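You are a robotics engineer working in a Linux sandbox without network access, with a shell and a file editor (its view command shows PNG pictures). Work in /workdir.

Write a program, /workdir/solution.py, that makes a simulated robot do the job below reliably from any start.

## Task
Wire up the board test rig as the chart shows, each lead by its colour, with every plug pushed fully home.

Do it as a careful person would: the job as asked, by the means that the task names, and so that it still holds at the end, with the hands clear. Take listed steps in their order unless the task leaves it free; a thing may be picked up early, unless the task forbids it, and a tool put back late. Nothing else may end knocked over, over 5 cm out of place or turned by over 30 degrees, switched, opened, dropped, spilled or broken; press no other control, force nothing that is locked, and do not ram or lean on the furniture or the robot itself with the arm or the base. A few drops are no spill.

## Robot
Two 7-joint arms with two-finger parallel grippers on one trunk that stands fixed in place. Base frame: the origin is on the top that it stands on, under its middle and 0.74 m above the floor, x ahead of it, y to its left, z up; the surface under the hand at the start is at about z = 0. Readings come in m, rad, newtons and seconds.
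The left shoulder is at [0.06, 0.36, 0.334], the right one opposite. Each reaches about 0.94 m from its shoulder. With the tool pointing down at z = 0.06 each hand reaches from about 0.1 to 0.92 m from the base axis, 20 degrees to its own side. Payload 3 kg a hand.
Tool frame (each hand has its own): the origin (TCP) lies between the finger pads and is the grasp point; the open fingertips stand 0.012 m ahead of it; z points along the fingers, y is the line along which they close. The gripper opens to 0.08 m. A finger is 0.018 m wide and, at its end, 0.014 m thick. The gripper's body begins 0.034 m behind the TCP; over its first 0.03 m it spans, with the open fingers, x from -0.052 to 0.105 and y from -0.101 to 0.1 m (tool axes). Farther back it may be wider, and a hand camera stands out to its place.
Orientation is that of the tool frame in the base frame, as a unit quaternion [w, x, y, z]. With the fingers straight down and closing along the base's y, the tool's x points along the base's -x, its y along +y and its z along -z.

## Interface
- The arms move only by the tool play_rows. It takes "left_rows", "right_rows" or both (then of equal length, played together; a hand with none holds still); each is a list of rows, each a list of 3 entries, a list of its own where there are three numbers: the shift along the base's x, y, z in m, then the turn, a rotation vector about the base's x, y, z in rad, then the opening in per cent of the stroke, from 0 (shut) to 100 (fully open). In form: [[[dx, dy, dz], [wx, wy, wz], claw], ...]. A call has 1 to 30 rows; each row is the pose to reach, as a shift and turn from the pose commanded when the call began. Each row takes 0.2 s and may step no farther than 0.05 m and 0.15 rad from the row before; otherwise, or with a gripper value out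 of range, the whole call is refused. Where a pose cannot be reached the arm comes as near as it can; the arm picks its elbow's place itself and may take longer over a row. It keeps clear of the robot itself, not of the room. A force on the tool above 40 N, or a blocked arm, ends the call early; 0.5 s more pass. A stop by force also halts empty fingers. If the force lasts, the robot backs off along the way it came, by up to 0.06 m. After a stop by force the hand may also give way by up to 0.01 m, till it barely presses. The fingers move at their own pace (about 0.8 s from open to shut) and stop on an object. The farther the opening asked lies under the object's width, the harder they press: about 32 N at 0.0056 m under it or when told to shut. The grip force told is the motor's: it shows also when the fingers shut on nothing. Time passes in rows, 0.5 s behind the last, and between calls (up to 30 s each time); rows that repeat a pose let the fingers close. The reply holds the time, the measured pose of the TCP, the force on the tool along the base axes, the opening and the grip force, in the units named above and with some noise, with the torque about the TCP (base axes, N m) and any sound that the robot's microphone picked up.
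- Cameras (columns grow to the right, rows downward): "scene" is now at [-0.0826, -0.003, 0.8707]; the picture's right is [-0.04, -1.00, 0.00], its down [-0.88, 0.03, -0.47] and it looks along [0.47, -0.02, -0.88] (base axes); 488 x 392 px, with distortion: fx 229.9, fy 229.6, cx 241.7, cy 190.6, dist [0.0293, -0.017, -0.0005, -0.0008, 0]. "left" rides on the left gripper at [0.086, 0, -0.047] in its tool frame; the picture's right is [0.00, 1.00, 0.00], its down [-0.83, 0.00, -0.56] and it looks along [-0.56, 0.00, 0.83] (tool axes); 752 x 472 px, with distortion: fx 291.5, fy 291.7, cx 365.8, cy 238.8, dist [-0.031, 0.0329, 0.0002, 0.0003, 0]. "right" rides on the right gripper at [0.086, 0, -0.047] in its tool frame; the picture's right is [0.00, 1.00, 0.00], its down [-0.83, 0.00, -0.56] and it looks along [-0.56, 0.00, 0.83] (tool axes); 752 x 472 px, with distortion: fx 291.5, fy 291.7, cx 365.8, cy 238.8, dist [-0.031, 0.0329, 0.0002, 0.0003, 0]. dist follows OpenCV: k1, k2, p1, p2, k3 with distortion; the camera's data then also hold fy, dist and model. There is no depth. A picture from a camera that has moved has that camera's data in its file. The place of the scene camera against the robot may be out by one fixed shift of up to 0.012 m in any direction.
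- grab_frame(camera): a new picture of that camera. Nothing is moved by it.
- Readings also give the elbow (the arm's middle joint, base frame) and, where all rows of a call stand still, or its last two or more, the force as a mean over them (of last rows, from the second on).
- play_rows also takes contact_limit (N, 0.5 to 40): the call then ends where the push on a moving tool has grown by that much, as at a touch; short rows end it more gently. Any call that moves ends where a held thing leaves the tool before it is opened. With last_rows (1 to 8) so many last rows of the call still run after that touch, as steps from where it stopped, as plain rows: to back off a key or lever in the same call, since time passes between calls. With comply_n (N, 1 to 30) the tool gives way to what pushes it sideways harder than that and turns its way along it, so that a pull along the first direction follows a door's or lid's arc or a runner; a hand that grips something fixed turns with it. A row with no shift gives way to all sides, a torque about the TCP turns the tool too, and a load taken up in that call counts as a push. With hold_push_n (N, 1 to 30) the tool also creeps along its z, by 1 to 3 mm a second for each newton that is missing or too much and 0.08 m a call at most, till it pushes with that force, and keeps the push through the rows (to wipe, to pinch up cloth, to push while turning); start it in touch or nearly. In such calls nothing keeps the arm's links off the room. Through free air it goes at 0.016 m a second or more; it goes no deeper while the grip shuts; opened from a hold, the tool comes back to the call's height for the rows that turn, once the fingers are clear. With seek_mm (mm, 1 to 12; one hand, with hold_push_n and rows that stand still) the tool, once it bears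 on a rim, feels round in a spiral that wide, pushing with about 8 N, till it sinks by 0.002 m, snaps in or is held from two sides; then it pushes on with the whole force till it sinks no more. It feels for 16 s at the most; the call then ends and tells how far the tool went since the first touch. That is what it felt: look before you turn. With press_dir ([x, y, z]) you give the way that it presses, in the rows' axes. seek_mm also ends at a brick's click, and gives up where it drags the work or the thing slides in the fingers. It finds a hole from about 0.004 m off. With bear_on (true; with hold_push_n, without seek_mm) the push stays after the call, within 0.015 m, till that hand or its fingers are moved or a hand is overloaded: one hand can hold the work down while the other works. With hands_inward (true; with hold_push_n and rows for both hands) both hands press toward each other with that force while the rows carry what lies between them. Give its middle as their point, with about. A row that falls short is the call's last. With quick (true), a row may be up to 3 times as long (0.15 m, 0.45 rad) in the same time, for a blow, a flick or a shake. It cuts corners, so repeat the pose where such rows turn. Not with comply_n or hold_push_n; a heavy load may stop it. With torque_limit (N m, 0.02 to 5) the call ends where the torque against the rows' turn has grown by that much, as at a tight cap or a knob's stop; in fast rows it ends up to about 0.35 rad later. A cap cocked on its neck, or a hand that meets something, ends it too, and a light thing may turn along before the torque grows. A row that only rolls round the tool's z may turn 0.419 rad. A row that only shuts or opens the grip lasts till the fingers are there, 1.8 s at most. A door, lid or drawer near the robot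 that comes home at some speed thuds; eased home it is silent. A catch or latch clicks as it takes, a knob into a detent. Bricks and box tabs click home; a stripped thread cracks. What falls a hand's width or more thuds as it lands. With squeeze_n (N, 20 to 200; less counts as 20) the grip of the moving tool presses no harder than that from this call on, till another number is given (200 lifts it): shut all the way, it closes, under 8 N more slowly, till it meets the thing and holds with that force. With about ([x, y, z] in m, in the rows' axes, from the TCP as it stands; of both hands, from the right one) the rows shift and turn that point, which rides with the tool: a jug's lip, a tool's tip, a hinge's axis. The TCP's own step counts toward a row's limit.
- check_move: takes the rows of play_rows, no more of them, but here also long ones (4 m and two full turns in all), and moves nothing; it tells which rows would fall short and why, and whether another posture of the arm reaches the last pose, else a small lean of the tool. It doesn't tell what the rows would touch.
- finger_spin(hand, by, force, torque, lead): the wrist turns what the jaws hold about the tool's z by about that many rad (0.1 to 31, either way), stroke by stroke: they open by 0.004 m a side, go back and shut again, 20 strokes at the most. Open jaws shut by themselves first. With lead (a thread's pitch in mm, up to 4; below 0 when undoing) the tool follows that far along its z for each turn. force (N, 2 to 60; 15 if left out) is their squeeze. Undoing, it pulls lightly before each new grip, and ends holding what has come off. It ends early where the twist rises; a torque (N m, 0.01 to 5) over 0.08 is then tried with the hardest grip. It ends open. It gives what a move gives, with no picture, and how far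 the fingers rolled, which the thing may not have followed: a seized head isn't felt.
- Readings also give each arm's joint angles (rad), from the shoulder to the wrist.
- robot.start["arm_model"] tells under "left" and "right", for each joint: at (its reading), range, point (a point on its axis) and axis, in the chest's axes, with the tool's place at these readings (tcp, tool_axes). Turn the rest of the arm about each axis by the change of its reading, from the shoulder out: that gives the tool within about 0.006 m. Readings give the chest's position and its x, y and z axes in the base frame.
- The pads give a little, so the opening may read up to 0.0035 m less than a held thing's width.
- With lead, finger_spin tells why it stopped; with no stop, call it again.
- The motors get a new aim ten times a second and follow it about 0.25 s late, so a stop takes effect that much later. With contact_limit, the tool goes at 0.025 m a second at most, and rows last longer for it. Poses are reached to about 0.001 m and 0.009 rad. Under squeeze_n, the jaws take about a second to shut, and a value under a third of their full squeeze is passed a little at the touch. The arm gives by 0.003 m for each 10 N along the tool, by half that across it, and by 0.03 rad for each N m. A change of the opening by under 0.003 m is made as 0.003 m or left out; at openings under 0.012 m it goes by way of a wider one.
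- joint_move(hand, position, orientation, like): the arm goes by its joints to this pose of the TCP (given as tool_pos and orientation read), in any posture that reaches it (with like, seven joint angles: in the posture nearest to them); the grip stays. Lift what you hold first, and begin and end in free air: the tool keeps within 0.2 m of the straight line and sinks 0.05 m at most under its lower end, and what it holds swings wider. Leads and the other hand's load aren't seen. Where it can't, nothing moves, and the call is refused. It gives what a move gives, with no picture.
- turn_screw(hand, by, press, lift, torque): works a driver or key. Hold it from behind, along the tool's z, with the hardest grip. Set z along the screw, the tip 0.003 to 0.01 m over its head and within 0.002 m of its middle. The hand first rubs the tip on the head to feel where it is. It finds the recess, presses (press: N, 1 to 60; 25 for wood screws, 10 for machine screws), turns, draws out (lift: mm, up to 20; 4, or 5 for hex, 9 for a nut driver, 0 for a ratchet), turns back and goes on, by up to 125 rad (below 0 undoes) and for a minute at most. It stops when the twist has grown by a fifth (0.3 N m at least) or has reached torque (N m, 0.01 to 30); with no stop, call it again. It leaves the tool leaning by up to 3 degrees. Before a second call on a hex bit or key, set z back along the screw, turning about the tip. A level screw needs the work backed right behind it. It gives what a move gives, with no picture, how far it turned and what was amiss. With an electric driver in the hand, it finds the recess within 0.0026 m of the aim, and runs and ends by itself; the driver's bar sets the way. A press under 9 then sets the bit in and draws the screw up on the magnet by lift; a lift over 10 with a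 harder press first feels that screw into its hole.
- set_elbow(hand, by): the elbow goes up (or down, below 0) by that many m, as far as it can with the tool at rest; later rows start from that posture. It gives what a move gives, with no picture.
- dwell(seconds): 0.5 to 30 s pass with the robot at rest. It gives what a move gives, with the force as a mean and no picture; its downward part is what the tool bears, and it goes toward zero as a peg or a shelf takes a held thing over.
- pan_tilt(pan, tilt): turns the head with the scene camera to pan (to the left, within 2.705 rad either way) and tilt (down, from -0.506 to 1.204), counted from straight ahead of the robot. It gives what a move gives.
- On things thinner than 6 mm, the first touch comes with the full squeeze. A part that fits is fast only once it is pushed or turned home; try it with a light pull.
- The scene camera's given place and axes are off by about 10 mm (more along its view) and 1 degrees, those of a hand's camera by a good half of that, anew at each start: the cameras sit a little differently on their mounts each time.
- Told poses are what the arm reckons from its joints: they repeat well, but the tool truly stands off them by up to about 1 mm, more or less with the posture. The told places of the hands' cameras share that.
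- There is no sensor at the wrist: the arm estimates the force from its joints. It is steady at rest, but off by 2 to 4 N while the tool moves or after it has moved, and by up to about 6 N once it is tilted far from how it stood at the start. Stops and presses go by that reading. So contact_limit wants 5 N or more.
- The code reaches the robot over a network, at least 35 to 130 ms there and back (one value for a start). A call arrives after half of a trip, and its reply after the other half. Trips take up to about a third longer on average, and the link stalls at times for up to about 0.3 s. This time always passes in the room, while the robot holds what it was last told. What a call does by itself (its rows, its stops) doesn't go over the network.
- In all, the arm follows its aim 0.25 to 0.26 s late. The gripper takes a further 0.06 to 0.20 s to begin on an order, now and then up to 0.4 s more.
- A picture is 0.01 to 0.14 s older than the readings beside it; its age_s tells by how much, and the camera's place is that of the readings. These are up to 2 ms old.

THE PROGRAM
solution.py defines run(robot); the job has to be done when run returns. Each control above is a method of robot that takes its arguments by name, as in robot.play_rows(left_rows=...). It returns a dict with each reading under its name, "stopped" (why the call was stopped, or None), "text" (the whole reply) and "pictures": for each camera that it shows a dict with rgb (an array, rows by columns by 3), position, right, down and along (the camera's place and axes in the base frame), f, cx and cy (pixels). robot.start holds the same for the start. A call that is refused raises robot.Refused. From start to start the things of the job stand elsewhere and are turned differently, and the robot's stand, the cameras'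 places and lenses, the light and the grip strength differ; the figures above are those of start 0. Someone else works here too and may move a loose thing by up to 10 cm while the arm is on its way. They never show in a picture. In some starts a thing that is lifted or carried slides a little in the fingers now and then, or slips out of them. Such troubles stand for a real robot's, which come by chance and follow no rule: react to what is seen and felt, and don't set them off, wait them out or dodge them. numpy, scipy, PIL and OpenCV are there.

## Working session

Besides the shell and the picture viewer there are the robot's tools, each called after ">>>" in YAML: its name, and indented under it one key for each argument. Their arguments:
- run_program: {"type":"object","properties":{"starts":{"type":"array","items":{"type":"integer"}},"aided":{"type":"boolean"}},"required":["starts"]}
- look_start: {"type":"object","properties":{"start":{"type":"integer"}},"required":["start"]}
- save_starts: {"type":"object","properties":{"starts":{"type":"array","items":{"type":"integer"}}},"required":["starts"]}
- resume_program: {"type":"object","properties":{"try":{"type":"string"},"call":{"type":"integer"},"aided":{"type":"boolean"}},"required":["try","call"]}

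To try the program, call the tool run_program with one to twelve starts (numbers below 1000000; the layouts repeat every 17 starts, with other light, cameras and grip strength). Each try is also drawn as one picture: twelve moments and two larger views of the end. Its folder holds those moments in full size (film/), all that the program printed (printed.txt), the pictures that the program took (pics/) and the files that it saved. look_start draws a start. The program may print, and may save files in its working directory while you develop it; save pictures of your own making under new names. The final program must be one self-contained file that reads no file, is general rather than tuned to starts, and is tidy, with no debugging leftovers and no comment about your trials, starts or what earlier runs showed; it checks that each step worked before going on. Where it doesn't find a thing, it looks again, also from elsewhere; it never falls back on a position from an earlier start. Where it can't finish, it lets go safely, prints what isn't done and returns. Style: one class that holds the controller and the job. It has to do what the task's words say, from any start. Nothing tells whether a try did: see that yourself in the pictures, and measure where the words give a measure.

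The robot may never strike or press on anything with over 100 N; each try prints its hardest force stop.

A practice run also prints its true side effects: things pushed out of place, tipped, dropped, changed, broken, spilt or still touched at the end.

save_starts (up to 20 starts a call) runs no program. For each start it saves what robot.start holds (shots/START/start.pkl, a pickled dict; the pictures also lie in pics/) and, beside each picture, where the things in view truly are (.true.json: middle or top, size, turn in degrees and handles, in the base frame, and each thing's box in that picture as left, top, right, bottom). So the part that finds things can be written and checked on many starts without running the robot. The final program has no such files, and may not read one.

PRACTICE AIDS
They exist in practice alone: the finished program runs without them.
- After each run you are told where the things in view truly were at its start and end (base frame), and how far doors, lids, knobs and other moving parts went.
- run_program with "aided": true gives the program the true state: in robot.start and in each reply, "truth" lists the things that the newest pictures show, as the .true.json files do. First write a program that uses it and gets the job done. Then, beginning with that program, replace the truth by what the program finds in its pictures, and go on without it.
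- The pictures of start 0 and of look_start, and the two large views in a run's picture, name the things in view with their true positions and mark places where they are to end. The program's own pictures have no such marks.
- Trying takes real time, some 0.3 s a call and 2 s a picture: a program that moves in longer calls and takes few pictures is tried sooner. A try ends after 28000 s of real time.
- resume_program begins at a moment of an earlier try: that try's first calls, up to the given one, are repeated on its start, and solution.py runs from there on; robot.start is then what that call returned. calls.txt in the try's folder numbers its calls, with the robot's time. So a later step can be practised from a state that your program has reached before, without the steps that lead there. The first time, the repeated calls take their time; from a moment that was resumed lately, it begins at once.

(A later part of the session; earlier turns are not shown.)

```bash
cd /workdir; ls; wc -l src/*; cat dev/mk.sh; cat dev/hook.py; cat src/a_head.py src/b_geom.py src/c_kin.py src/d_cam.py
```

```text
dev
pics
runs
shots
solution.py
src
start0
   47 src/a_head.py
   59 src/b_geom.py
  126 src/c_kin.py
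   59 src/d_cam.py
  136 src/e_sock.py
  198 src/f_plug.py
  106 src/g_plan.py
  354 src/h_job.py
 1085 total
cd /workdir; cat src/[a-h]_*.py > dev/sol.py
if [ "$1" = final ]; then cp dev/sol.py solution.py; else cat dev/sol.py dev/hook.py $1 > solution.py; fi
python3 -c "import solution" && python3 -m pyflakes dev/sol.py 2>/dev/null; rm -rf __pycache__


# ================= practice only
import pickle as _pk, functools as _ft, traceback as _tb
np.set_printoptions(precision=1, suppress=True, linewidth=250)
_LOG = []; _F = [None]; _ST = SimpleNamespace(n=0, pic=None, truth=None, clock=0)
def _say(*a): print(*a, file=_F[0], flush=True)
def _pose(p): return '%s e%s' % (np.asarray(p[0]) * 1000, Rotation.from_matrix(p[1]).as_euler('xyz', degrees=True))
def _fmt(v):
    if isinstance(v, tuple) and len(v) == 2 and getattr(v[1], 'shape', 0) == (3, 3): return _pose(v)
    if isinstance(v, np.ndarray): return str(v * 1000) if v.size <= 7 else 'arr'
    if isinstance(v, SimpleNamespace):
        if hasattr(v, 'clarity'): return '<%s %s yaw %.0f c%.2f>' % (v.colour, v.middle * 1000, np.degrees(yaw_of(v.pose[1])), v.clarity)
        if hasattr(v, 'tilt'): return '<at %s yaw %.1f tilt %.2f>' % (v.point[:2] * 1000, v.yaw, v.tilt)
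        if hasattr(v, 'plugs'): return ' '.join(_fmt(p) for c in v.plugs for p in v.plugs[c])
        return '_'
    if isinstance(v, (list, tuple)): return '(' + ', '.join(_fmt(x) for x in v) + ')'
    if isinstance(v, dict): return '{}'
    if isinstance(v, float): return '%.3f' % v
    return str(v)[:60]
def _slim(v):
    if isinstance(v, SimpleNamespace):
        if hasattr(v, 'grid'): return ('bench', _slim(v.view))
        if hasattr(v, 'lens'): return SimpleNamespace(**{k: x for k, x in vars(v).items() if k != 'rgb'})
        return v
    if isinstance(v, np.ndarray): return v if v.size < 400 else None
    if isinstance(v, (list, tuple)): return type(v)(_slim(x) for x in v)
    if isinstance(v, dict): return {k: _slim(x) for k, x in v.items()}
    return v if isinstance(v, (str, int, float, type(None), np.number)) else None
class _Proxy:
    def __init__(s, r): s.r = r; s.start = r.start; s.Refused = r.Refused
    def __getattr__(s, name):
        def call(**kw):
            _ST.n += 1
            try: l = getattr(s.r, name)(**kw)
            except s.r.Refused as e: _say('   #%d REFUSED' % _ST.n, name, e); raise
            if name == 'grab_frame':
                _ST.pic = (_ST.n + 4, kw['camera']); _ST.truth = l.get('truth')
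                _LOG.append(dict(f='pic', n=_ST.n, cam=kw['camera'], truth=_ST.truth, pic={k: v for k, v in l['pictures'][kw['camera']].items() if k != 'rgb'}))
                _say('   #%d PIC' % _ST.n); return l
            h = kw.get('hand') or ('left' if 'left_rows' in kw else 'right'); _ST.clock = l['clock']
            cmd = np.array(kw[h + '_rows'][-1][0]) * 1000 if name == 'play_rows' else ''
            _say('   #%d %s %s t%.0f' % (_ST.n, name[:5], h[0], l['clock']), cmd, '->', np.array(l[h + '_tool_pos']) * 1000, 'F', np.array(l.get(h + '_mean force', l[h + '_force'])), 'g%.1f' % (l[h + '_finger_gap'] * 1000),
                 'q', np.array(l[h + '_joint angles']) if name != 'play_rows' else '', l.get('heard') or '', 'STOP ' + l['stopped'][:130] if l['stopped'] else '', l['text'][:300] if 'seek_mm' in kw else '')
            _LOG.append(dict(f='call', n=_ST.n, name=name, hand=h, state={k: v for k, v in l.items() if k not in ('pictures', 'text', 'truth')}))
            return l
        return call
def _wrap(f, method, before, cond=lambda a, k: True):
    @_ft.wraps(f)
    def g(*a, **k):
        b = a[1:] if method else a
        if before: _say('>', f.__name__, _fmt([x for x in b if not hasattr(x, 'grid')]))
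        try: r = f(*a, **k)
        except Exception as e:
            if before: _say('!!', f.__name__, repr(e))
            raise
        if not cond(a, k): return r
        if f.__name__ == 'look': r.pic = _ST.pic; return r
        if f.__name__ == 'fit_plug': _say('=', 'fit', _pose(a[3]), '->', _pose(r[0]), '%d/%d' % (r[1].sum(), len(r[1])))
        elif r is not None or not before: _say('=', f.__name__, _fmt(r))
        _LOG.append(dict(f=f.__name__, n=_ST.n, args=_slim(b), kw=k, ret=_slim(r), pic=_ST.pic))
        if f.__name__ in ('take', 'aim') and _ST.truth:
            col = b[0].colour if f.__name__ != 'look_down' else 'none'
            _say('  truth', [(np.array(t['centre']) * 1000, t['yaw'] + 90, t['tilt']) for t in _ST.truth if t['name'] == col + ' test plug'])
        return r
    return g
for _n in ('take', 'fetch', 'plug_in', 'aim', 'push_home', 'next_step', 'let_go', 'measure_rig', 'locate', 'check_plugs', 'read_chart', 'pull_out'):
    if hasattr(RigWirer, _n): setattr(RigWirer, _n, _wrap(getattr(RigWirer, _n), True, True))
for _n in ('look_down', 'look'): setattr(RigWirer, _n, _wrap(getattr(RigWirer, _n), True, False))
for _n in ('adjust', 'socket_offset', 'plan_plugging_grasp', 'plan_fetching_grasp', 'free_spot', 'hold_on'):
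    if _n != 'hold_on': globals()[_n] = _wrap(globals()[_n], False, False)
fit_plug = _wrap(fit_plug, False, False, lambda a, k: a[5] != 5.0)
def run(robot):
    _F[0] = open('notes.txt', 'w'); w = RigWirer(_Proxy(robot))
    try: w.run()
    except Exception: _say(_tb.format_exc()); print(_tb.format_exc()[-600:])
    print('plugged', len(w.plugged), 't', _ST.clock, 'calls', _ST.n)
    _pk.dump(dict(log=_LOG, rigs=w.rigs, nominal=w.nominal, error=w.mount_error, plugged=w.plugged), open('log.pkl', 'wb'))
"""Wires up the board test rig: each lead goes, by its colour, to the sockets that the chart shows.

Poses are (position, rotation matrix) pairs in the base frame. The rig's frame has its origin on
the bench under the RAIL socket, x into the instruments and y to the left. A plug's frame has its
origin where the pin leaves the body, and x along the pin.
"""
import itertools
from types import SimpleNamespace

import cv2
import numpy as np
from scipy.optimize import least_squares
from scipy.spatial.transform import Rotation

# The rig: the sockets' places along its front, and each instrument's span and height.
SOCKETS = {
    "supply +": 0.329, "supply EARTH": 0.293, "supply -": 0.257,
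    "current meter A": 0.201, "current meter mA": 0.165, "current meter COM": 0.129,
    "jig BAT+": 0.072, "jig BAT-": 0.036, "jig RAIL": 0.0, "jig GND": -0.036, "jig USB": -0.072,
    "voltage meter V": -0.131, "voltage meter COM": -0.167, "flash unit USB": -0.239,
}
SOCKET_HEIGHT = 0.040
INSTRUMENTS = [(0.234, 0.348, 0.110), (0.105, 0.219, 0.100), (-0.094, 0.093, 0.075),
               (-0.190, -0.110, 0.100), (-0.272, -0.205, 0.075)]

# The plugs: half width, half height and length of the pin, by the colour of the lead.
BODY_LENGTH, BOOT_LENGTH, EDGE_RADIUS = 0.028, 0.010, 0.0025
BANANA = SimpleNamespace(half_width=0.006, half_height=0.006, pin=0.014)
USB = SimpleNamespace(half_width=0.008, half_height=0.005, pin=0.009)
PLUGS = {"black": BANANA, "red": BANANA, "green": BANANA, "yellow": BANANA, "white": USB, "blue": BANANA}

# The robot: the mast of the head, and the point between the pads that the hand's camera faces (tool frame).
MAST = np.zeros(3), np.array([-0.2, 0.0, 0.62])
PAD_FRONT = np.array([0.009, 0.0, 0.001])
HANDS = ("left", "right")
STROKE = 0.08
FINGER_THICKNESS = 0.014

# The job: how far behind a plug's front it is held, and the fingers' height when it is carried.
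GRIP_BACK = 0.021
CARRY_HEIGHT = 0.10
CLEAR_HEIGHT = 0.135

CHART = {"black": ["supply -", "jig BAT-"], "red": ["supply +", "current meter A"],
         "green": ["jig GND", "voltage meter COM"], "yellow": ["current meter COM", "jig BAT+"],
         "white": ["jig USB", "flash unit USB"], "blue": ["jig RAIL", "voltage meter V"]}


# ---------------------------------------------------------------- geometry

def turn(vector):
    return Rotation.from_rotvec(vector).as_matrix()


def turn_between(start, end):
    return Rotation.from_matrix(end @ start.T).as_rotvec()


def heading(yaw, pitch=0.0):
    """A frame whose x axis points along yaw and rises by pitch."""
    return turn([0, 0, yaw]) @ turn([0, -pitch, 0])


def yaw_of(rotation):
    return np.arctan2(rotation[1, 0], rotation[0, 0])


def fingers_down(yaw=0.0, tilt=0.0):
    """The tool's rotation with the camera behind the fingers, which lean forward by tilt."""
    return heading(yaw, tilt) @ np.diag([-1.0, 1.0, -1.0])


def place(pose, points):
    return pose[0] + np.asarray(points, float) @ pose[1].T


def within(pose, points):
    return (np.asarray(points, float) - pose[0]) @ pose[1]


def compose(outer, inner):
    return place(outer, inner[0]), outer[1] @ inner[1]


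def invert(pose):
    return -pose[0] @ pose[1], pose[1].T


def shifted(pose, shift):
    return pose[0] + shift, pose[1]


def segment_distance(points, start, end):
    line = end - start
    share = np.clip((points - start) @ line / (line @ line + 1e-12), 0, 1)
    return np.linalg.norm(points - start - share[..., None] * line, axis=-1)


def box_points(xs, ys, zs, step):
    axes = [np.linspace(low, high, int((high - low) / step) + 2) for low, high in (xs, ys, zs)]
    return np.array(list(itertools.product(*axes)))


def socket_point(rig, name):
    return place(rig, [0, SOCKETS[name], SOCKET_HEIGHT])


# ---------------------------------------------------------------- the arms

def arm_model(told, chest):
    axes = np.array(told["axis"])
    return SimpleNamespace(
        at=np.array(told["at"]), range=np.array(told["range"]), point=np.array(told["point"]) + chest,
        axis=axes / np.linalg.norm(axes, axis=1, keepdims=True),
        tool=(np.array(told["tcp"]) + chest, np.array(told["tool_axes"]).T))


def turns(axis, angles):
    return turn(np.outer(angles, axis))


def forward(arm, angles):
    """For each row of joint angles: the tool's position and rotation, and the joints' points and axes."""
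    rotation, shift = np.tile(np.eye(3), (len(angles), 1, 1)), np.zeros((len(angles), 3))
    points, axes = [], []
    for point, axis, angle in zip(arm.point, arm.axis, (angles - arm.at).T):
        points.append(rotation @ point + shift)
        axes.append(rotation @ axis)
        rotation = rotation @ turns(axis, angle)
        shift = points[-1] - rotation @ point
    return rotation @ arm.tool[0] + shift, rotation @ arm.tool[1], np.stack(points, 1), np.stack(axes, 1)


def angle_about(axis, start, end):
    start, end = (v - np.outer(v @ axis, axis) for v in (np.atleast_2d(start), np.atleast_2d(end)))
    return np.arctan2(np.cross(start, end) @ axis, np.sum(start * end, 1))


def two_turns(a, b, start, end, branch):
    """The angles about a and about b that carry start to end, b turning first; NaN where there are none."""
    cosine, normal = a @ b, np.cross(a, b)
    along_a = (cosine * (start @ b) - end @ a) / (cosine ** 2 - 1)
    along_b = (cosine * (end @ a) - start @ b) / (cosine ** 2 - 1)
    rest = np.sum(start * start, -1) - along_a ** 2 - along_b ** 2 - 2 * along_a * along_b * cosine
    rest = branch * np.sqrt(np.where(rest >= 0, rest, np.nan) / (normal @ normal))
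    between = np.outer(along_a, a) + np.outer(along_b, b) + np.outer(rest, normal)
    return angle_about(a, between, end), angle_about(b, start, between)


def postures(arm, pose, count):
    """Joint angles that reach a pose: every solution for count settings of the last joint."""
    axis, point = arm.axis, arm.point
    whole = compose(pose, invert(arm.tool))
    last = np.linspace(*arm.range[6], count) - arm.at[6]
    wrist_turn = whole[1] @ turns(axis[6], -last)
    shoulder = np.einsum("nji,j->ni", wrist_turn, point[0] - place(whole, point[6])) + point[6] - point[4]
    forearm, upper_arm = point[4] - point[3], point[0] - point[3]
    cosine = ((forearm @ forearm + upper_arm @ upper_arm - np.sum(shoulder ** 2, 1))
              / (2 * np.linalg.norm(forearm) * np.linalg.norm(upper_arm)))
    straight = angle_about(axis[3], forearm, upper_arm)[0]
    elbow = straight - np.arccos(np.clip(cosine, -1, 1)) * np.sign(straight)
    elbow_turn = turns(axis[3], elbow)
    bent = np.einsum("nji,j->ni", elbow_turn, upper_arm) - forearm
    solutions = []
    for wrist_branch, shoulder_branch in itertools.product((1, -1), repeat=2):
        fifth, sixth = two_turns(axis[4], axis[5], shoulder, bent, wrist_branch)
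        real = np.isfinite(fifth) & (np.abs(cosine) < 1)
        fifth, sixth = np.nan_to_num([fifth, sixth])
        upper = wrist_turn @ (elbow_turn @ turns(axis[4], fifth) @ turns(axis[5], sixth)).swapaxes(1, 2)
        first, second = np.nan_to_num(two_turns(axis[0], axis[1], axis[2], upper @ axis[2], shoulder_branch))
        roll = (turns(axis[0], first) @ turns(axis[1], second)).swapaxes(1, 2) @ upper
        third = angle_about(axis[2], axis[3], roll @ axis[3])
        solutions.append(np.c_[first, second, third, elbow, fifth, sixth, last][real] + arm.at)
    middle = arm.range.mean(1)
    angles = (np.vstack(solutions) - middle + np.pi) % (2 * np.pi) - np.pi + middle
    return angles[((angles > arm.range[:, 0]) & (angles < arm.range[:, 1])).all(1)]


def strain(arm, angles):
    """How awkward postures are: near joint limits or a singularity, elbow out, low or at the mast."""
    def over(amount):
        return np.maximum(amount, 0) ** 2

    tool, _, points, axes = forward(arm, angles)
    margin = np.minimum(angles - arm.range[:, 0], arm.range[:, 1] - angles)
    jacobian = np.concatenate([np.cross(axes, tool[:, None] - points), 0.3 * axes], 2)
    elbow = points[:, 3]
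    outward = elbow[:, 1] * np.sign(arm.point[0, 1])
    return ((20 * over(0.4 - margin) + 200 * over(0.15 - margin)).sum(1)
            + 300 * over(0.1 - np.linalg.svd(jacobian, compute_uv=False)[:, -1])
            + 3000 * over(outward - 0.35) + 100 * over(0.45 - elbow[:, 2]) + 2000 * over(0.03 - outward)
            + 2000 * over(0.14 - segment_distance(elbow, *MAST))
            + 3 * over(1.2 - angles[:, 0]) + 0.5 * np.maximum(-angles[:, 4], 0))


def least_strain(arm, pose):
    angles = postures(arm, pose, 60)
    return strain(arm, angles).min() if len(angles) else np.inf


def plan_path(arm, angles, start, goal, tolerance):
    """Poses with joint angles that lead along the straight line to goal in easy postures, or None."""
    shift, swing = goal[0] - start[0], turn_between(start[1], goal[1])
    count = int(max(2, np.linalg.norm(shift) / 0.04, np.linalg.norm(swing) / 0.15)) + 1
    poses = [(start[0] + shift * k / count, turn(swing * k / count) @ start[1]) for k in range(count + 1)]
    choices, links, totals = [angles[None]], [], np.zeros(1)
    for k in range(1, count + 1):
        options = postures(arm, poses[k], 240)
        if not len(options):
            return None
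        change = np.sum((options[:, None] - choices[-1]) ** 2, 2)
        sums = totals + 0.5 * change + 0.3 * change ** 2
        totals = sums.min(1) + strain(arm, options) * (2 if k == count else 0.3)
        choices.append(options)
        links.append(sums.argmin(1))
    index, path = totals.argmin(), [angles] * (count + 1)
    for k in range(count, 0, -1):
        path[k], index = choices[k][index], links[k - 1][index]

    def keeps_to_line(i, j):
        shares = np.linspace(0, 1, 9)[:, None]
        positions, rotations, _, _ = forward(arm, path[i] + shares * (path[j] - path[i]))
        wanted = turn(swing * (i + shares * (j - i)) / count) @ start[1]
        astray = Rotation.from_matrix(rotations @ wanted.swapaxes(1, 2)).magnitude().max()
        return max(segment_distance(positions, poses[i][0], poses[j][0]).max(), astray / 10) < tolerance

    stops = [0]
    while stops[-1] < count:
        i = stops[-1]
        stops.append(next((j for j in range(count, i + 1, -1) if keeps_to_line(i, j)), i + 1))
    return [(poses[k], path[k]) for k in stops[1:]]


# ---------------------------------------------------------------- cameras

def told_pose(picture):
    axes = np.array([picture["right"], picture["down"], picture["along"]], float).T
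    return np.array(picture["position"], float), Rotation.from_matrix(axes).as_matrix()


def make_view(picture, nominal=(np.zeros(3), np.eye(3)), error=np.zeros(6)):
    """A picture with the poses of its camera and of the tool that carries it at nominal, off by error."""
    told = told_pose(picture)
    lens = np.array([[picture["f"], 0, picture["cx"]], [0, picture["fy"], picture["cy"]], [0, 0, 1]])
    return SimpleNamespace(rgb=picture["rgb"], lens=lens, dist=np.array(picture["dist"], float),
                           pose=compose(told, (error[:3], turn(error[3:]))), tool=compose(told, invert(nominal)))


def project(view, points):
    local = within(view.pose, points)
    x, y = np.moveaxis(np.clip(local[..., :2] / np.maximum(local[..., 2:], 1e-4), -3, 3), -1, 0)
    k1, k2, p1, p2, k3 = view.dist
    r2 = np.minimum(x * x + y * y, 3.0)
    gain = 1 + r2 * (k1 + r2 * (k2 + r2 * k3))
    u = x * gain + 2 * p1 * x * y + p2 * (r2 + 2 * x * x)
    v = y * gain + 2 * p2 * x * y + p1 * (r2 + 2 * y * y)
    return np.stack([u, v], -1) * np.diag(view.lens)[:2] + view.lens[:2, 2]


def in_picture(view, pixels, margin=2):
    return ((pixels > margin) & (pixels < np.array(view.rgb.shape[1::-1]) - 1 - margin)).all(-1)


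def sample(image, pixels, how=cv2.INTER_LINEAR):
    return cv2.remap(image, pixels.astype(np.float32), None, how, borderMode=cv2.BORDER_REPLICATE)


def plane_grid(corner, across, down, width, height):
    return corner + np.arange(width)[None, :, None] * across + np.arange(height)[:, None, None] * down


def colour_share(rgb, grey, colour, shades=False):
    """From 0 to 1, how much each pixel has a lead's colour; grey is the bench's colour in that light.

    With shades, black and white get a longer scale, on which a plug's edge shows against its shadow.
    """
    r, g, b = np.moveaxis(np.log((rgb + 4.0) / (grey + 4.0)), -1, 0)
    if colour == "black":
        score, scale = -np.maximum(np.maximum(r, g), b), (0.2, 1.2) if shades else (0.4, 0.8)
    elif colour == "white":
        score, scale = np.minimum(np.minimum(r, g), b), (-0.3, 0.4) if shades else (0.05, 0.35)
    elif colour == "yellow":
        score, scale = np.minimum(r, g) - b, (0.35, 0.95)
    elif colour == "red":
        score, scale = r - np.maximum(g, b), (0.3, 0.9)
    elif colour == "green":
        score, scale = g - np.maximum(r, b), (0.12, 0.42)
    else:
        score, scale = b - np.maximum(r, g), (0.18, 0.56)
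    return np.interp(score, scale, (0, 1)).astype(np.float32)
```

```bash
cd /workdir; cat src/e_sock.py src/f_plug.py
```

```text
# ---------------------------------------------------------------- seeing the rig

def spot_rig(view):
    """The rig's rough pose from the tops of the yellow and the blue meter in a view from above, or None."""
    grid = plane_grid(np.array([0.72, 0.6, 0.1]), np.array([0, -0.004, 0]), np.array([-0.004, 0, 0]), 300, 95)
    rgb = sample(view.rgb, project(view, grid)) + 4.0
    rgb /= np.median(rgb.reshape(-1, 3), axis=0)
    r, g, b = np.moveaxis(rgb / rgb.sum(2, keepdims=True), -1, 0)
    middles = []
    for mask in (np.minimum(r, g) - b > 0.18, b - r > 0.2):
        mask = cv2.morphologyEx(mask.astype(np.uint8), cv2.MORPH_OPEN, np.ones((7, 7), np.uint8))
        count, labels, stats, _ = cv2.connectedComponentsWithStats(mask)
        if count < 2:
            return None
        middles.append(grid[labels == 1 + stats[1:, cv2.CC_STAT_AREA].argmax()].mean(0))
    if not 0.22 < middles[0][1] - middles[1][1] < 0.40:
        return None
    return np.mean(middles, 0) - [0.058, 0.02, 0.1], np.eye(3)


def socket_likeness(image, pixel_size, blur, usb=False):
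    """For each place in a square-on image, the share of its contrast that a socket's ring and hole explain."""
    size = 2 * round(0.0115 / pixel_size) + 1
    x, y = np.meshgrid(*[(np.arange(4 * size) - (4 * size - 1) / 2) * pixel_size / 4] * 2)
    radius = np.hypot(x, y)
    hole = np.maximum(np.abs(x) - 0.0073, np.abs(y) - 0.0036) if usb else radius - 0.003

    def shrunk(layer):
        layer = cv2.GaussianBlur(layer.astype(np.float32), (0, 0), 4 * blur / pixel_size,
                                 borderType=cv2.BORDER_REPLICATE)
        return cv2.resize(layer, (size, size), interpolation=cv2.INTER_AREA)

    window = (shrunk(radius) < 0.0115).astype(np.float32)
    layers = (np.ones_like(x), x, y, radius < 0.009, np.abs(hole) < 0.0003, hole < 0)
    basis = np.linalg.qr(np.stack([(shrunk(layer) * window).ravel() for layer in layers], 1))[0]
    basis = np.ascontiguousarray(basis.T.reshape(-1, size, size), np.float32)
    explained, contrast = 0, 6 * window.sum()
    for channel in cv2.split(image.astype(np.float32) - 80):
        parts = [cv2.matchTemplate(channel, pattern, cv2.TM_CCORR) ** 2 for pattern in basis]
        contrast = contrast + cv2.matchTemplate(channel ** 2, window, cv2.TM_CCORR) - sum(parts[:3])
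        explained = explained + sum(parts[3:])
    return explained / contrast


def find_socket(view, rig, name, reach):
    """Where a free socket shows on the rig's front, within reach of where it should be, or None."""
    point, pixel_size = socket_point(rig, name), 0.0004
    if not in_picture(view, project(view, point), 25):
        return None
    steps = int(reach / pixel_size)
    half = steps + round(0.0115 / pixel_size)
    across, down = -pixel_size * rig[1][:, 1], -pixel_size * rig[1][:, 2]
    grid = plane_grid(point - half * (across + down), across, down, 2 * half + 1, 2 * half + 1)
    blur = 0.75 * np.linalg.norm(point - view.pose[0]) / view.lens[0, 0]
    likeness = socket_likeness(sample(view.rgb, project(view, grid), cv2.INTER_CUBIC), pixel_size, blur, "USB" in name)
    row, column = np.unravel_index(likeness.argmax(), likeness.shape)
    if likeness[row, column] < (0.55 if "USB" in name else 0.8) or max(abs(row - steps), abs(column - steps)) == steps:
        return None

    def peak(before, at, after):
        return 0.5 * (before - after) / (before - 2 * at + after - 1e-12)

    return (point + (column - steps + peak(*likeness[row, column - 1:column + 2])) * across
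            + (row - steps + peak(*likeness[row - 1:row + 2, column])) * down)


def match_sockets(view, guess):
    """The rig's pose near a guess, from the row of sockets in one picture, or None."""
    grid = plane_grid(guess[0] + [0, 0.42, 0.088], np.array([0, -0.001, 0]), np.array([0, 0, -0.001]), 760, 90)
    likeness = socket_likeness(sample(view.rgb, project(view, grid), cv2.INTER_CUBIC), 0.001, 0.001)
    rows, columns = np.nonzero((likeness == cv2.dilate(likeness, np.ones((15, 15)))) & (likeness > 0.6))
    border = (len(grid) - len(likeness)) // 2
    rays = grid[rows + border, columns + border] - view.pose[0]
    slides = np.arange(-0.07, 0.07, 0.001)
    places = slides[:, None, None] + np.array(list(SOCKETS.values()))
    most, best = 4.5, None
    for yaw, depth in itertools.product(np.arange(-0.12, 0.121, 0.01), np.arange(-0.06, 0.061, 0.002)):
        rig = guess[0] + [depth, 0, 0], heading(yaw)
        camera, local = within(rig, view.pose[0]), rays @ rig[1]
        hits = camera - local * camera[0] / local[:, :1]
        misses = np.abs(hits[:, 1, None] - places).min(2)
        counts = np.exp(-(misses / 0.003) ** 2) @ (np.abs(hits[:, 2] - SOCKET_HEIGHT) < 0.02)
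        if counts.max() > most:
            most, best = counts.max(), (place(rig, [0, slides[counts.argmax()], 0]), rig[1])
    return best


def between_fingers(view):
    """The pixel midway between the shut fingers, from the edges between their dark pads and the metal."""
    grid = plane_grid(PAD_FRONT - [0, 0.02, 0.004], np.array([0, 1e-4, 0]), np.array([0, 0, 5e-4]), 401, 17)
    slope = np.gradient(np.log(sample(view.rgb, project(view, place(view.tool, grid)), cv2.INTER_CUBIC).mean((0, 2)) + 4))
    slope = cv2.GaussianBlur(slope[None], (0, 0), 2)[0]
    middles, halves = np.meshgrid(np.arange(150, 251), np.arange(68, 100))
    best = (np.maximum(slope[middles + halves], 0) * np.maximum(-slope[middles - halves], 0)).argmax()
    return project(view, place(view.tool, grid[8, middles.flat[best]]))


def adjust(pictures, nominal, rig):
    """The rig's pose and the camera's error on its mount, from several pictures of the sockets, or None."""
    def unpack(values):
        return (np.r_[values[:2], 0], heading(values[2])), [make_view(p, nominal, values[3:]) for p in pictures]

    values = np.r_[rig[0][:2], yaw_of(rig[1]), np.zeros(6)]
    for reach in (0.012, 0.006, 0.004):
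        rig, views = unpack(values)
        found = [(k, name, find_socket(view, rig, name, reach)) for k, view in enumerate(views) for name in SOCKETS]
        found = [(k, name, project(views[k], point)) for k, name, point in found if point is not None]
        if len({k for k, _, _ in found}) < 2 or len(found) < 8:
            return None
        middle = between_fingers(views[0])

        def residuals(trial):
            trial_rig, trial_views = unpack(trial)
            errors = [project(trial_views[k], socket_point(trial_rig, name)) - pixel for k, name, pixel in found]
            fingers = project(trial_views[0], place(trial_views[0].tool, PAD_FRONT))[0] - middle[0]
            return np.r_[np.ravel(errors), trial[3:6] / 0.02, [fingers] * (30 if reach < 0.005 else 0)]

        result = least_squares(residuals, values, loss="soft_l1", x_scale=0.01)
        values = result.x
    if len(found) < 20 or np.median(np.abs(result.fun)) > 0.6:
        return None
    return unpack(values)[0], values[3:]


def socket_offset(view, rig, name, plugged):
    """How far a socket shows from where it should be, judged by itself and its neighbours, or None."""
    offsets, weights = [], []
    for other in SOCKETS:
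        distance = abs(SOCKETS[other] - SOCKETS[name])
        point = find_socket(view, rig, other, 0.004) if distance < 0.08 and other not in plugged else None
        if point is not None:
            offsets.append(point - socket_point(rig, other))
            weights.append(1 / (0.02 + distance) ** 2)
    return np.average(offsets, 0, weights) if offsets else None


# ---------------------------------------------------------------- seeing the plugs

def body_points(shape):
    """Points on a plug's body, a box with rounded edges, in the plug's frame."""
    normals = box_points((-1, 1), (-1, 1), (-1, 1), 0.9)
    normals /= np.linalg.norm(normals, axis=1, keepdims=True)
    normals = np.vstack([normals, np.eye(3), -np.eye(3)])
    corners = box_points((EDGE_RADIUS - BODY_LENGTH, -EDGE_RADIUS),
                         np.array([-1, 1]) * (shape.half_width - EDGE_RADIUS),
                         np.array([-1, 1]) * (shape.half_height - EDGE_RADIUS), 1.0)
    return (corners[:, None] + EDGE_RADIUS * normals).reshape(-1, 3)


def outline(view, pose, shape, count=72):
    """Points of the body's outline (plug's frame) with their outward normals in the picture."""
    points = body_points(shape)
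    pixels = project(view, place(pose, points))
    hull = cv2.convexHull(pixels.astype(np.float32), returnPoints=False)[:, 0]
    hull = np.r_[hull, hull[0]]
    way = np.r_[0, np.cumsum(np.linalg.norm(np.diff(pixels[hull], axis=0), axis=1))]
    stops = np.linspace(0, way[-1], count, endpoint=False)
    points = np.column_stack([np.interp(stops, way, axis) for axis in points[hull].T])
    pixels = project(view, place(pose, points))
    normals = (np.roll(pixels, -1, 0) - np.roll(pixels, 1, 0))[:, ::-1] * [1, -1]
    normals /= np.linalg.norm(normals, axis=1, keepdims=True) + 1e-9
    boot = place(pose, [[-BODY_LENGTH, 0, 0], [-BODY_LENGTH - BOOT_LENGTH - 0.006, 0, -0.001]])
    boot_radius = 0.0038 * view.lens[0, 0] / max(within(view.pose, boot[0])[2], 0.02)
    free = (segment_distance(pixels, *project(view, boot)) > boot_radius) & in_picture(view, pixels)
    return points[free], normals[free]


def edge_drops(share, pixels, normals, span):
    """How steeply the share falls outward at offsets of up to span pixels from each outline point."""
    offsets = np.arange(-span - 1, span + 1.01, 0.25)
    profiles = sample(share, pixels[:, None] + offsets[:, None] * normals[:, None])
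    return offsets[4:-4], profiles[:, :-8] - profiles[:, 8:]


def fit_plug(view, grey, colour, pose, spread, reach):
    """Moves a plug's pose till its outline lies on the edges in a picture.

    spread is how far the pose may be off along and about the plug's axes, and reach how many
    pixels off the plug is looked for. Gives the pose and which points of the outline fit.
    """
    def moved(step):
        pivot = np.array([-BODY_LENGTH / 2, 0, 0])
        rotation = turn(step[3:] * spread[3:])
        return compose(pose, (pivot + step[:3] * spread[:3] - rotation @ pivot, rotation))

    share = colour_share(view.rgb, grey, colour, shades=True)
    step, spread = np.zeros(6), np.asarray(spread, float)
    for span in (None, 3.0, 2.0, 1.5):
        points, normals = outline(view, moved(step), PLUGS[colour])
        if len(points) < 10:
            return pose, np.zeros(1, bool)
        pixels, rows = project(view, place(moved(step), points)), np.arange(len(points))
        offsets, drops = edge_drops(share, pixels, normals, span or reach)
        if span is None:
            shifts = box_points((-reach, reach), (-reach, reach), (0, 0), 0.5)[::2, :2]
            shifts = shifts[np.linalg.norm(shifts, axis=1) < reach]
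            columns = np.round(4 * (shifts @ normals.T + reach)).astype(int)
            support = np.sqrt(np.maximum(drops - 0.04, 0))[rows, columns].sum(1)
            edges, found = pixels + shifts[support.argmax()], rows >= 0
        else:
            best = np.argmax(drops * np.exp(-0.5 * (offsets / span) ** 2), axis=1)
            weights = np.maximum(drops, 0) ** 2 * (np.abs(offsets - offsets[best, None]) < 1.3) + 1e-9
            edges = pixels + normals * (weights @ offsets / weights.sum(1))[:, None]
            found = drops[rows, best] > 0.17

        def misfit(trial):
            return np.sum((project(view, place(moved(trial), points)) - edges) * normals, axis=1)

        def residuals(trial):
            error = misfit(trial)[found] / ((span or reach) / 2.5)
            return np.r_[np.sign(error) * np.sqrt(np.log1p(error ** 2)), trial]

        step = least_squares(residuals, step, max_nfev=8).x
    return moved(step), found & (np.abs(misfit(step)) < 1.0)


def bench_map(view, rig, plugged):
    """The bench round the camera as seen from above, 1 mm to a pixel, with the part that is in sight."""
    camera = within(rig, view.pose[0])
    reach = min(1.1 * camera[2], 0.34)
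    depth = np.clip(0.16 - camera[0], 0.2, rig[0][0] - 0.13)
    grid = plane_grid(place(rig, [-0.003, camera[1] + reach, 0.007]), -0.001 * rig[1][:, 1],
                      -0.001 * rig[1][:, 0], int(2000 * reach), int(1000 * depth))
    pixels = project(view, grid)
    hidden = np.zeros(view.rgb.shape[:2], np.uint8)
    for name in plugged:
        block = box_points((-0.036, 0), (-0.009, 0.009), (-0.008, 0.008), 1.0)
        block = project(view, place((socket_point(rig, name), rig[1]), block))
        cv2.fillConvexPoly(hidden, cv2.convexHull(block.astype(np.int32)), 1)
    under_fingers = pixels[..., 1] < view.lens[1, 2] + 0.34 * view.lens[1, 1]
    shown = in_picture(view, pixels) & under_fingers
    seen = shown & (sample(hidden, pixels, cv2.INTER_NEAREST) == 0)
    shown[-1] = shown[:, 0] = shown[:, -1] = False
    rgb = sample(view.rgb, pixels)
    tint = np.median(rgb[seen], axis=0) if seen.any() else np.ones(3)
    light = np.where(seen, rgb.mean(2), tint.mean()).astype(np.uint8)
    grey = cv2.medianBlur(light, 61)[..., None] * tint / max(tint.mean(), 1)
    inner = cv2.erode(shown.astype(np.uint8), np.ones((45, 45), np.uint8))
    return SimpleNamespace(view=view, grid=grid, rgb=rgb, seen=seen, inner=inner, grey=grey, tint=tint)


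def plug_pattern(shape, yaw):
    """Weights that answer with 1 to a plug on the bench map, with its body's middle in the centre."""
    down, across = np.mgrid[-34:35, -34:35] * 0.001
    ahead = -down * np.cos(yaw) - across * np.sin(yaw)
    side = np.abs(down * np.sin(yaw) - across * np.cos(yaw))
    body = (np.abs(ahead) < 0.012) & (side < shape.half_width)
    flanks = body & (side > 0.003)
    tail = (ahead < -0.016) & (ahead > -0.032) & (side < 0.002)
    around = ((np.abs(ahead + 0.004) < 0.018) & (np.abs(side - shape.half_width - 0.008) < 0.002)
              | (np.abs(ahead - 0.023) < 0.003) & (side < shape.half_width))
    parts = ((body, 0.3), (flanks, 0.5), (tail, 0.2), (around, -0.8))
    return sum(weight * part / part.sum() for part, weight in parts).astype(np.float32)


def grey_near(bench, point):
    nearest = np.linalg.norm(bench.grid[::4, ::4] - point, axis=-1).argmin()
    return bench.grey[::4, ::4].reshape(-1, 3)[nearest]


def find_plugs(bench, rig, colour):
    """The loose plugs of one colour in a view from above, the clearest first."""
    shape = PLUGS[colour]
    share = colour_share(bench.rgb, bench.grey, colour) * bench.seen
    yaws = np.arange(36) * np.pi / 18
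    answers = np.array([cv2.filter2D(share, -1, plug_pattern(shape, yaw), borderType=cv2.BORDER_CONSTANT)
                        for yaw in yaws])
    best, plugs = answers.max(0) * bench.inner, []
    for _ in range(5):
        row, column = np.unravel_index(best.argmax(), best.shape)
        score = best[row, column]
        if score < 0.45:
            break
        cv2.circle(best, (int(column), int(row)), 11, 0, -1)
        middle = np.r_[bench.grid[row, column, :2], shape.half_height]
        rotation = rig[1] @ heading(yaws[answers[:, row, column].argmax()])
        pose, fits = fit_plug(bench.view, grey_near(bench, middle), colour,
                              (middle + rotation[:, 0] * BODY_LENGTH / 2, rotation),
                              [0.004, 0.004, 0.001, 0.02, 0.02, 0.2], 5.0)
        middle = place(pose, [-BODY_LENGTH / 2, 0, 0])
        if fits.sum() > 0.5 * max(len(fits), 50) and all(
                np.linalg.norm(middle - other.middle) > 0.011 for other in plugs):
            plugs.append(SimpleNamespace(colour=colour, shape=shape, pose=pose, middle=middle,
                                         clarity=score + fits.mean()))
    return sorted(plugs, key=lambda plug: -plug.clarity)


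def lead_points(bench):
    """For each colour, the points of the bench map that its lead covers."""
    points = {}
    for colour in PLUGS:
        mask = (colour_share(bench.rgb, bench.grey, colour) > 0.9) & bench.seen
        points[colour] = bench.grid[cv2.morphologyEx(mask.astype(np.uint8), cv2.MORPH_OPEN, np.ones((2, 2))) > 0]
    return points


def follow_cable(plug, points):
    """Frames 1 cm apart along a plug's axis and on along its cable, each facing the way to the plug's pin."""
    frames = [(place(plug.pose, [-back, 0, 0]), heading(yaw_of(plug.pose[1]))) for back in (0.014, 0.024, 0.034)]
    hidden = 0
    while len(frames) < 14 and hidden < 2:
        x, y, _ = within(frames[-1], points).T
        ahead = (np.abs(np.hypot(x, y) - 0.01) < 0.002) & (np.abs(y) < -0.7 * x)
        hidden = 0 if ahead.sum() > 4 else hidden + 1
        rotation = frames[-1][1] @ heading(0 if hidden else np.median(np.arctan(y[ahead] / x[ahead])))
        frames.append((frames[-1][0] - 0.01 * rotation[:, 0], rotation))
    return frames[:len(frames) - hidden]


def clutter_round(plug, leads):
    """The points of all leads near a plug, without the plug itself, its shadow and its own cable."""
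    shape, cable = plug.shape, follow_cable(plug, leads[plug.colour])
    clutter = []
    for colour, points in leads.items():
        points = points[np.linalg.norm(points - plug.middle, axis=1) < 0.2]
        x, y, _ = within(plug.pose, points).T
        beside = (x > -BODY_LENGTH - BOOT_LENGTH) & (x < 0.003) & (np.abs(y) < shape.half_width + 0.003)
        own = (x > -0.002) & (x < shape.pin + 0.003) & (np.abs(y) < shape.half_width) & (colour == "white")
        if colour == "black":
            own |= beside & (np.abs(y) > shape.half_width - 0.001)
        if colour == plug.colour:
            own |= beside
            for (start, _), (end, _) in zip(cable, cable[1:]):
                own |= segment_distance(points[:, :2], start[:2], end[:2]) < 0.005
        clutter.append(points[~own])
    return np.vstack(clutter), cable


def area_within(points, frame, xs, half_width):
    """How many square millimetres the points of a bench map cover in a strip along a frame's x axis."""
    x, y, _ = within(frame, points).T
    return int(np.sum((x > xs[0]) & (x < xs[1]) & (np.abs(y) < half_width)))
```

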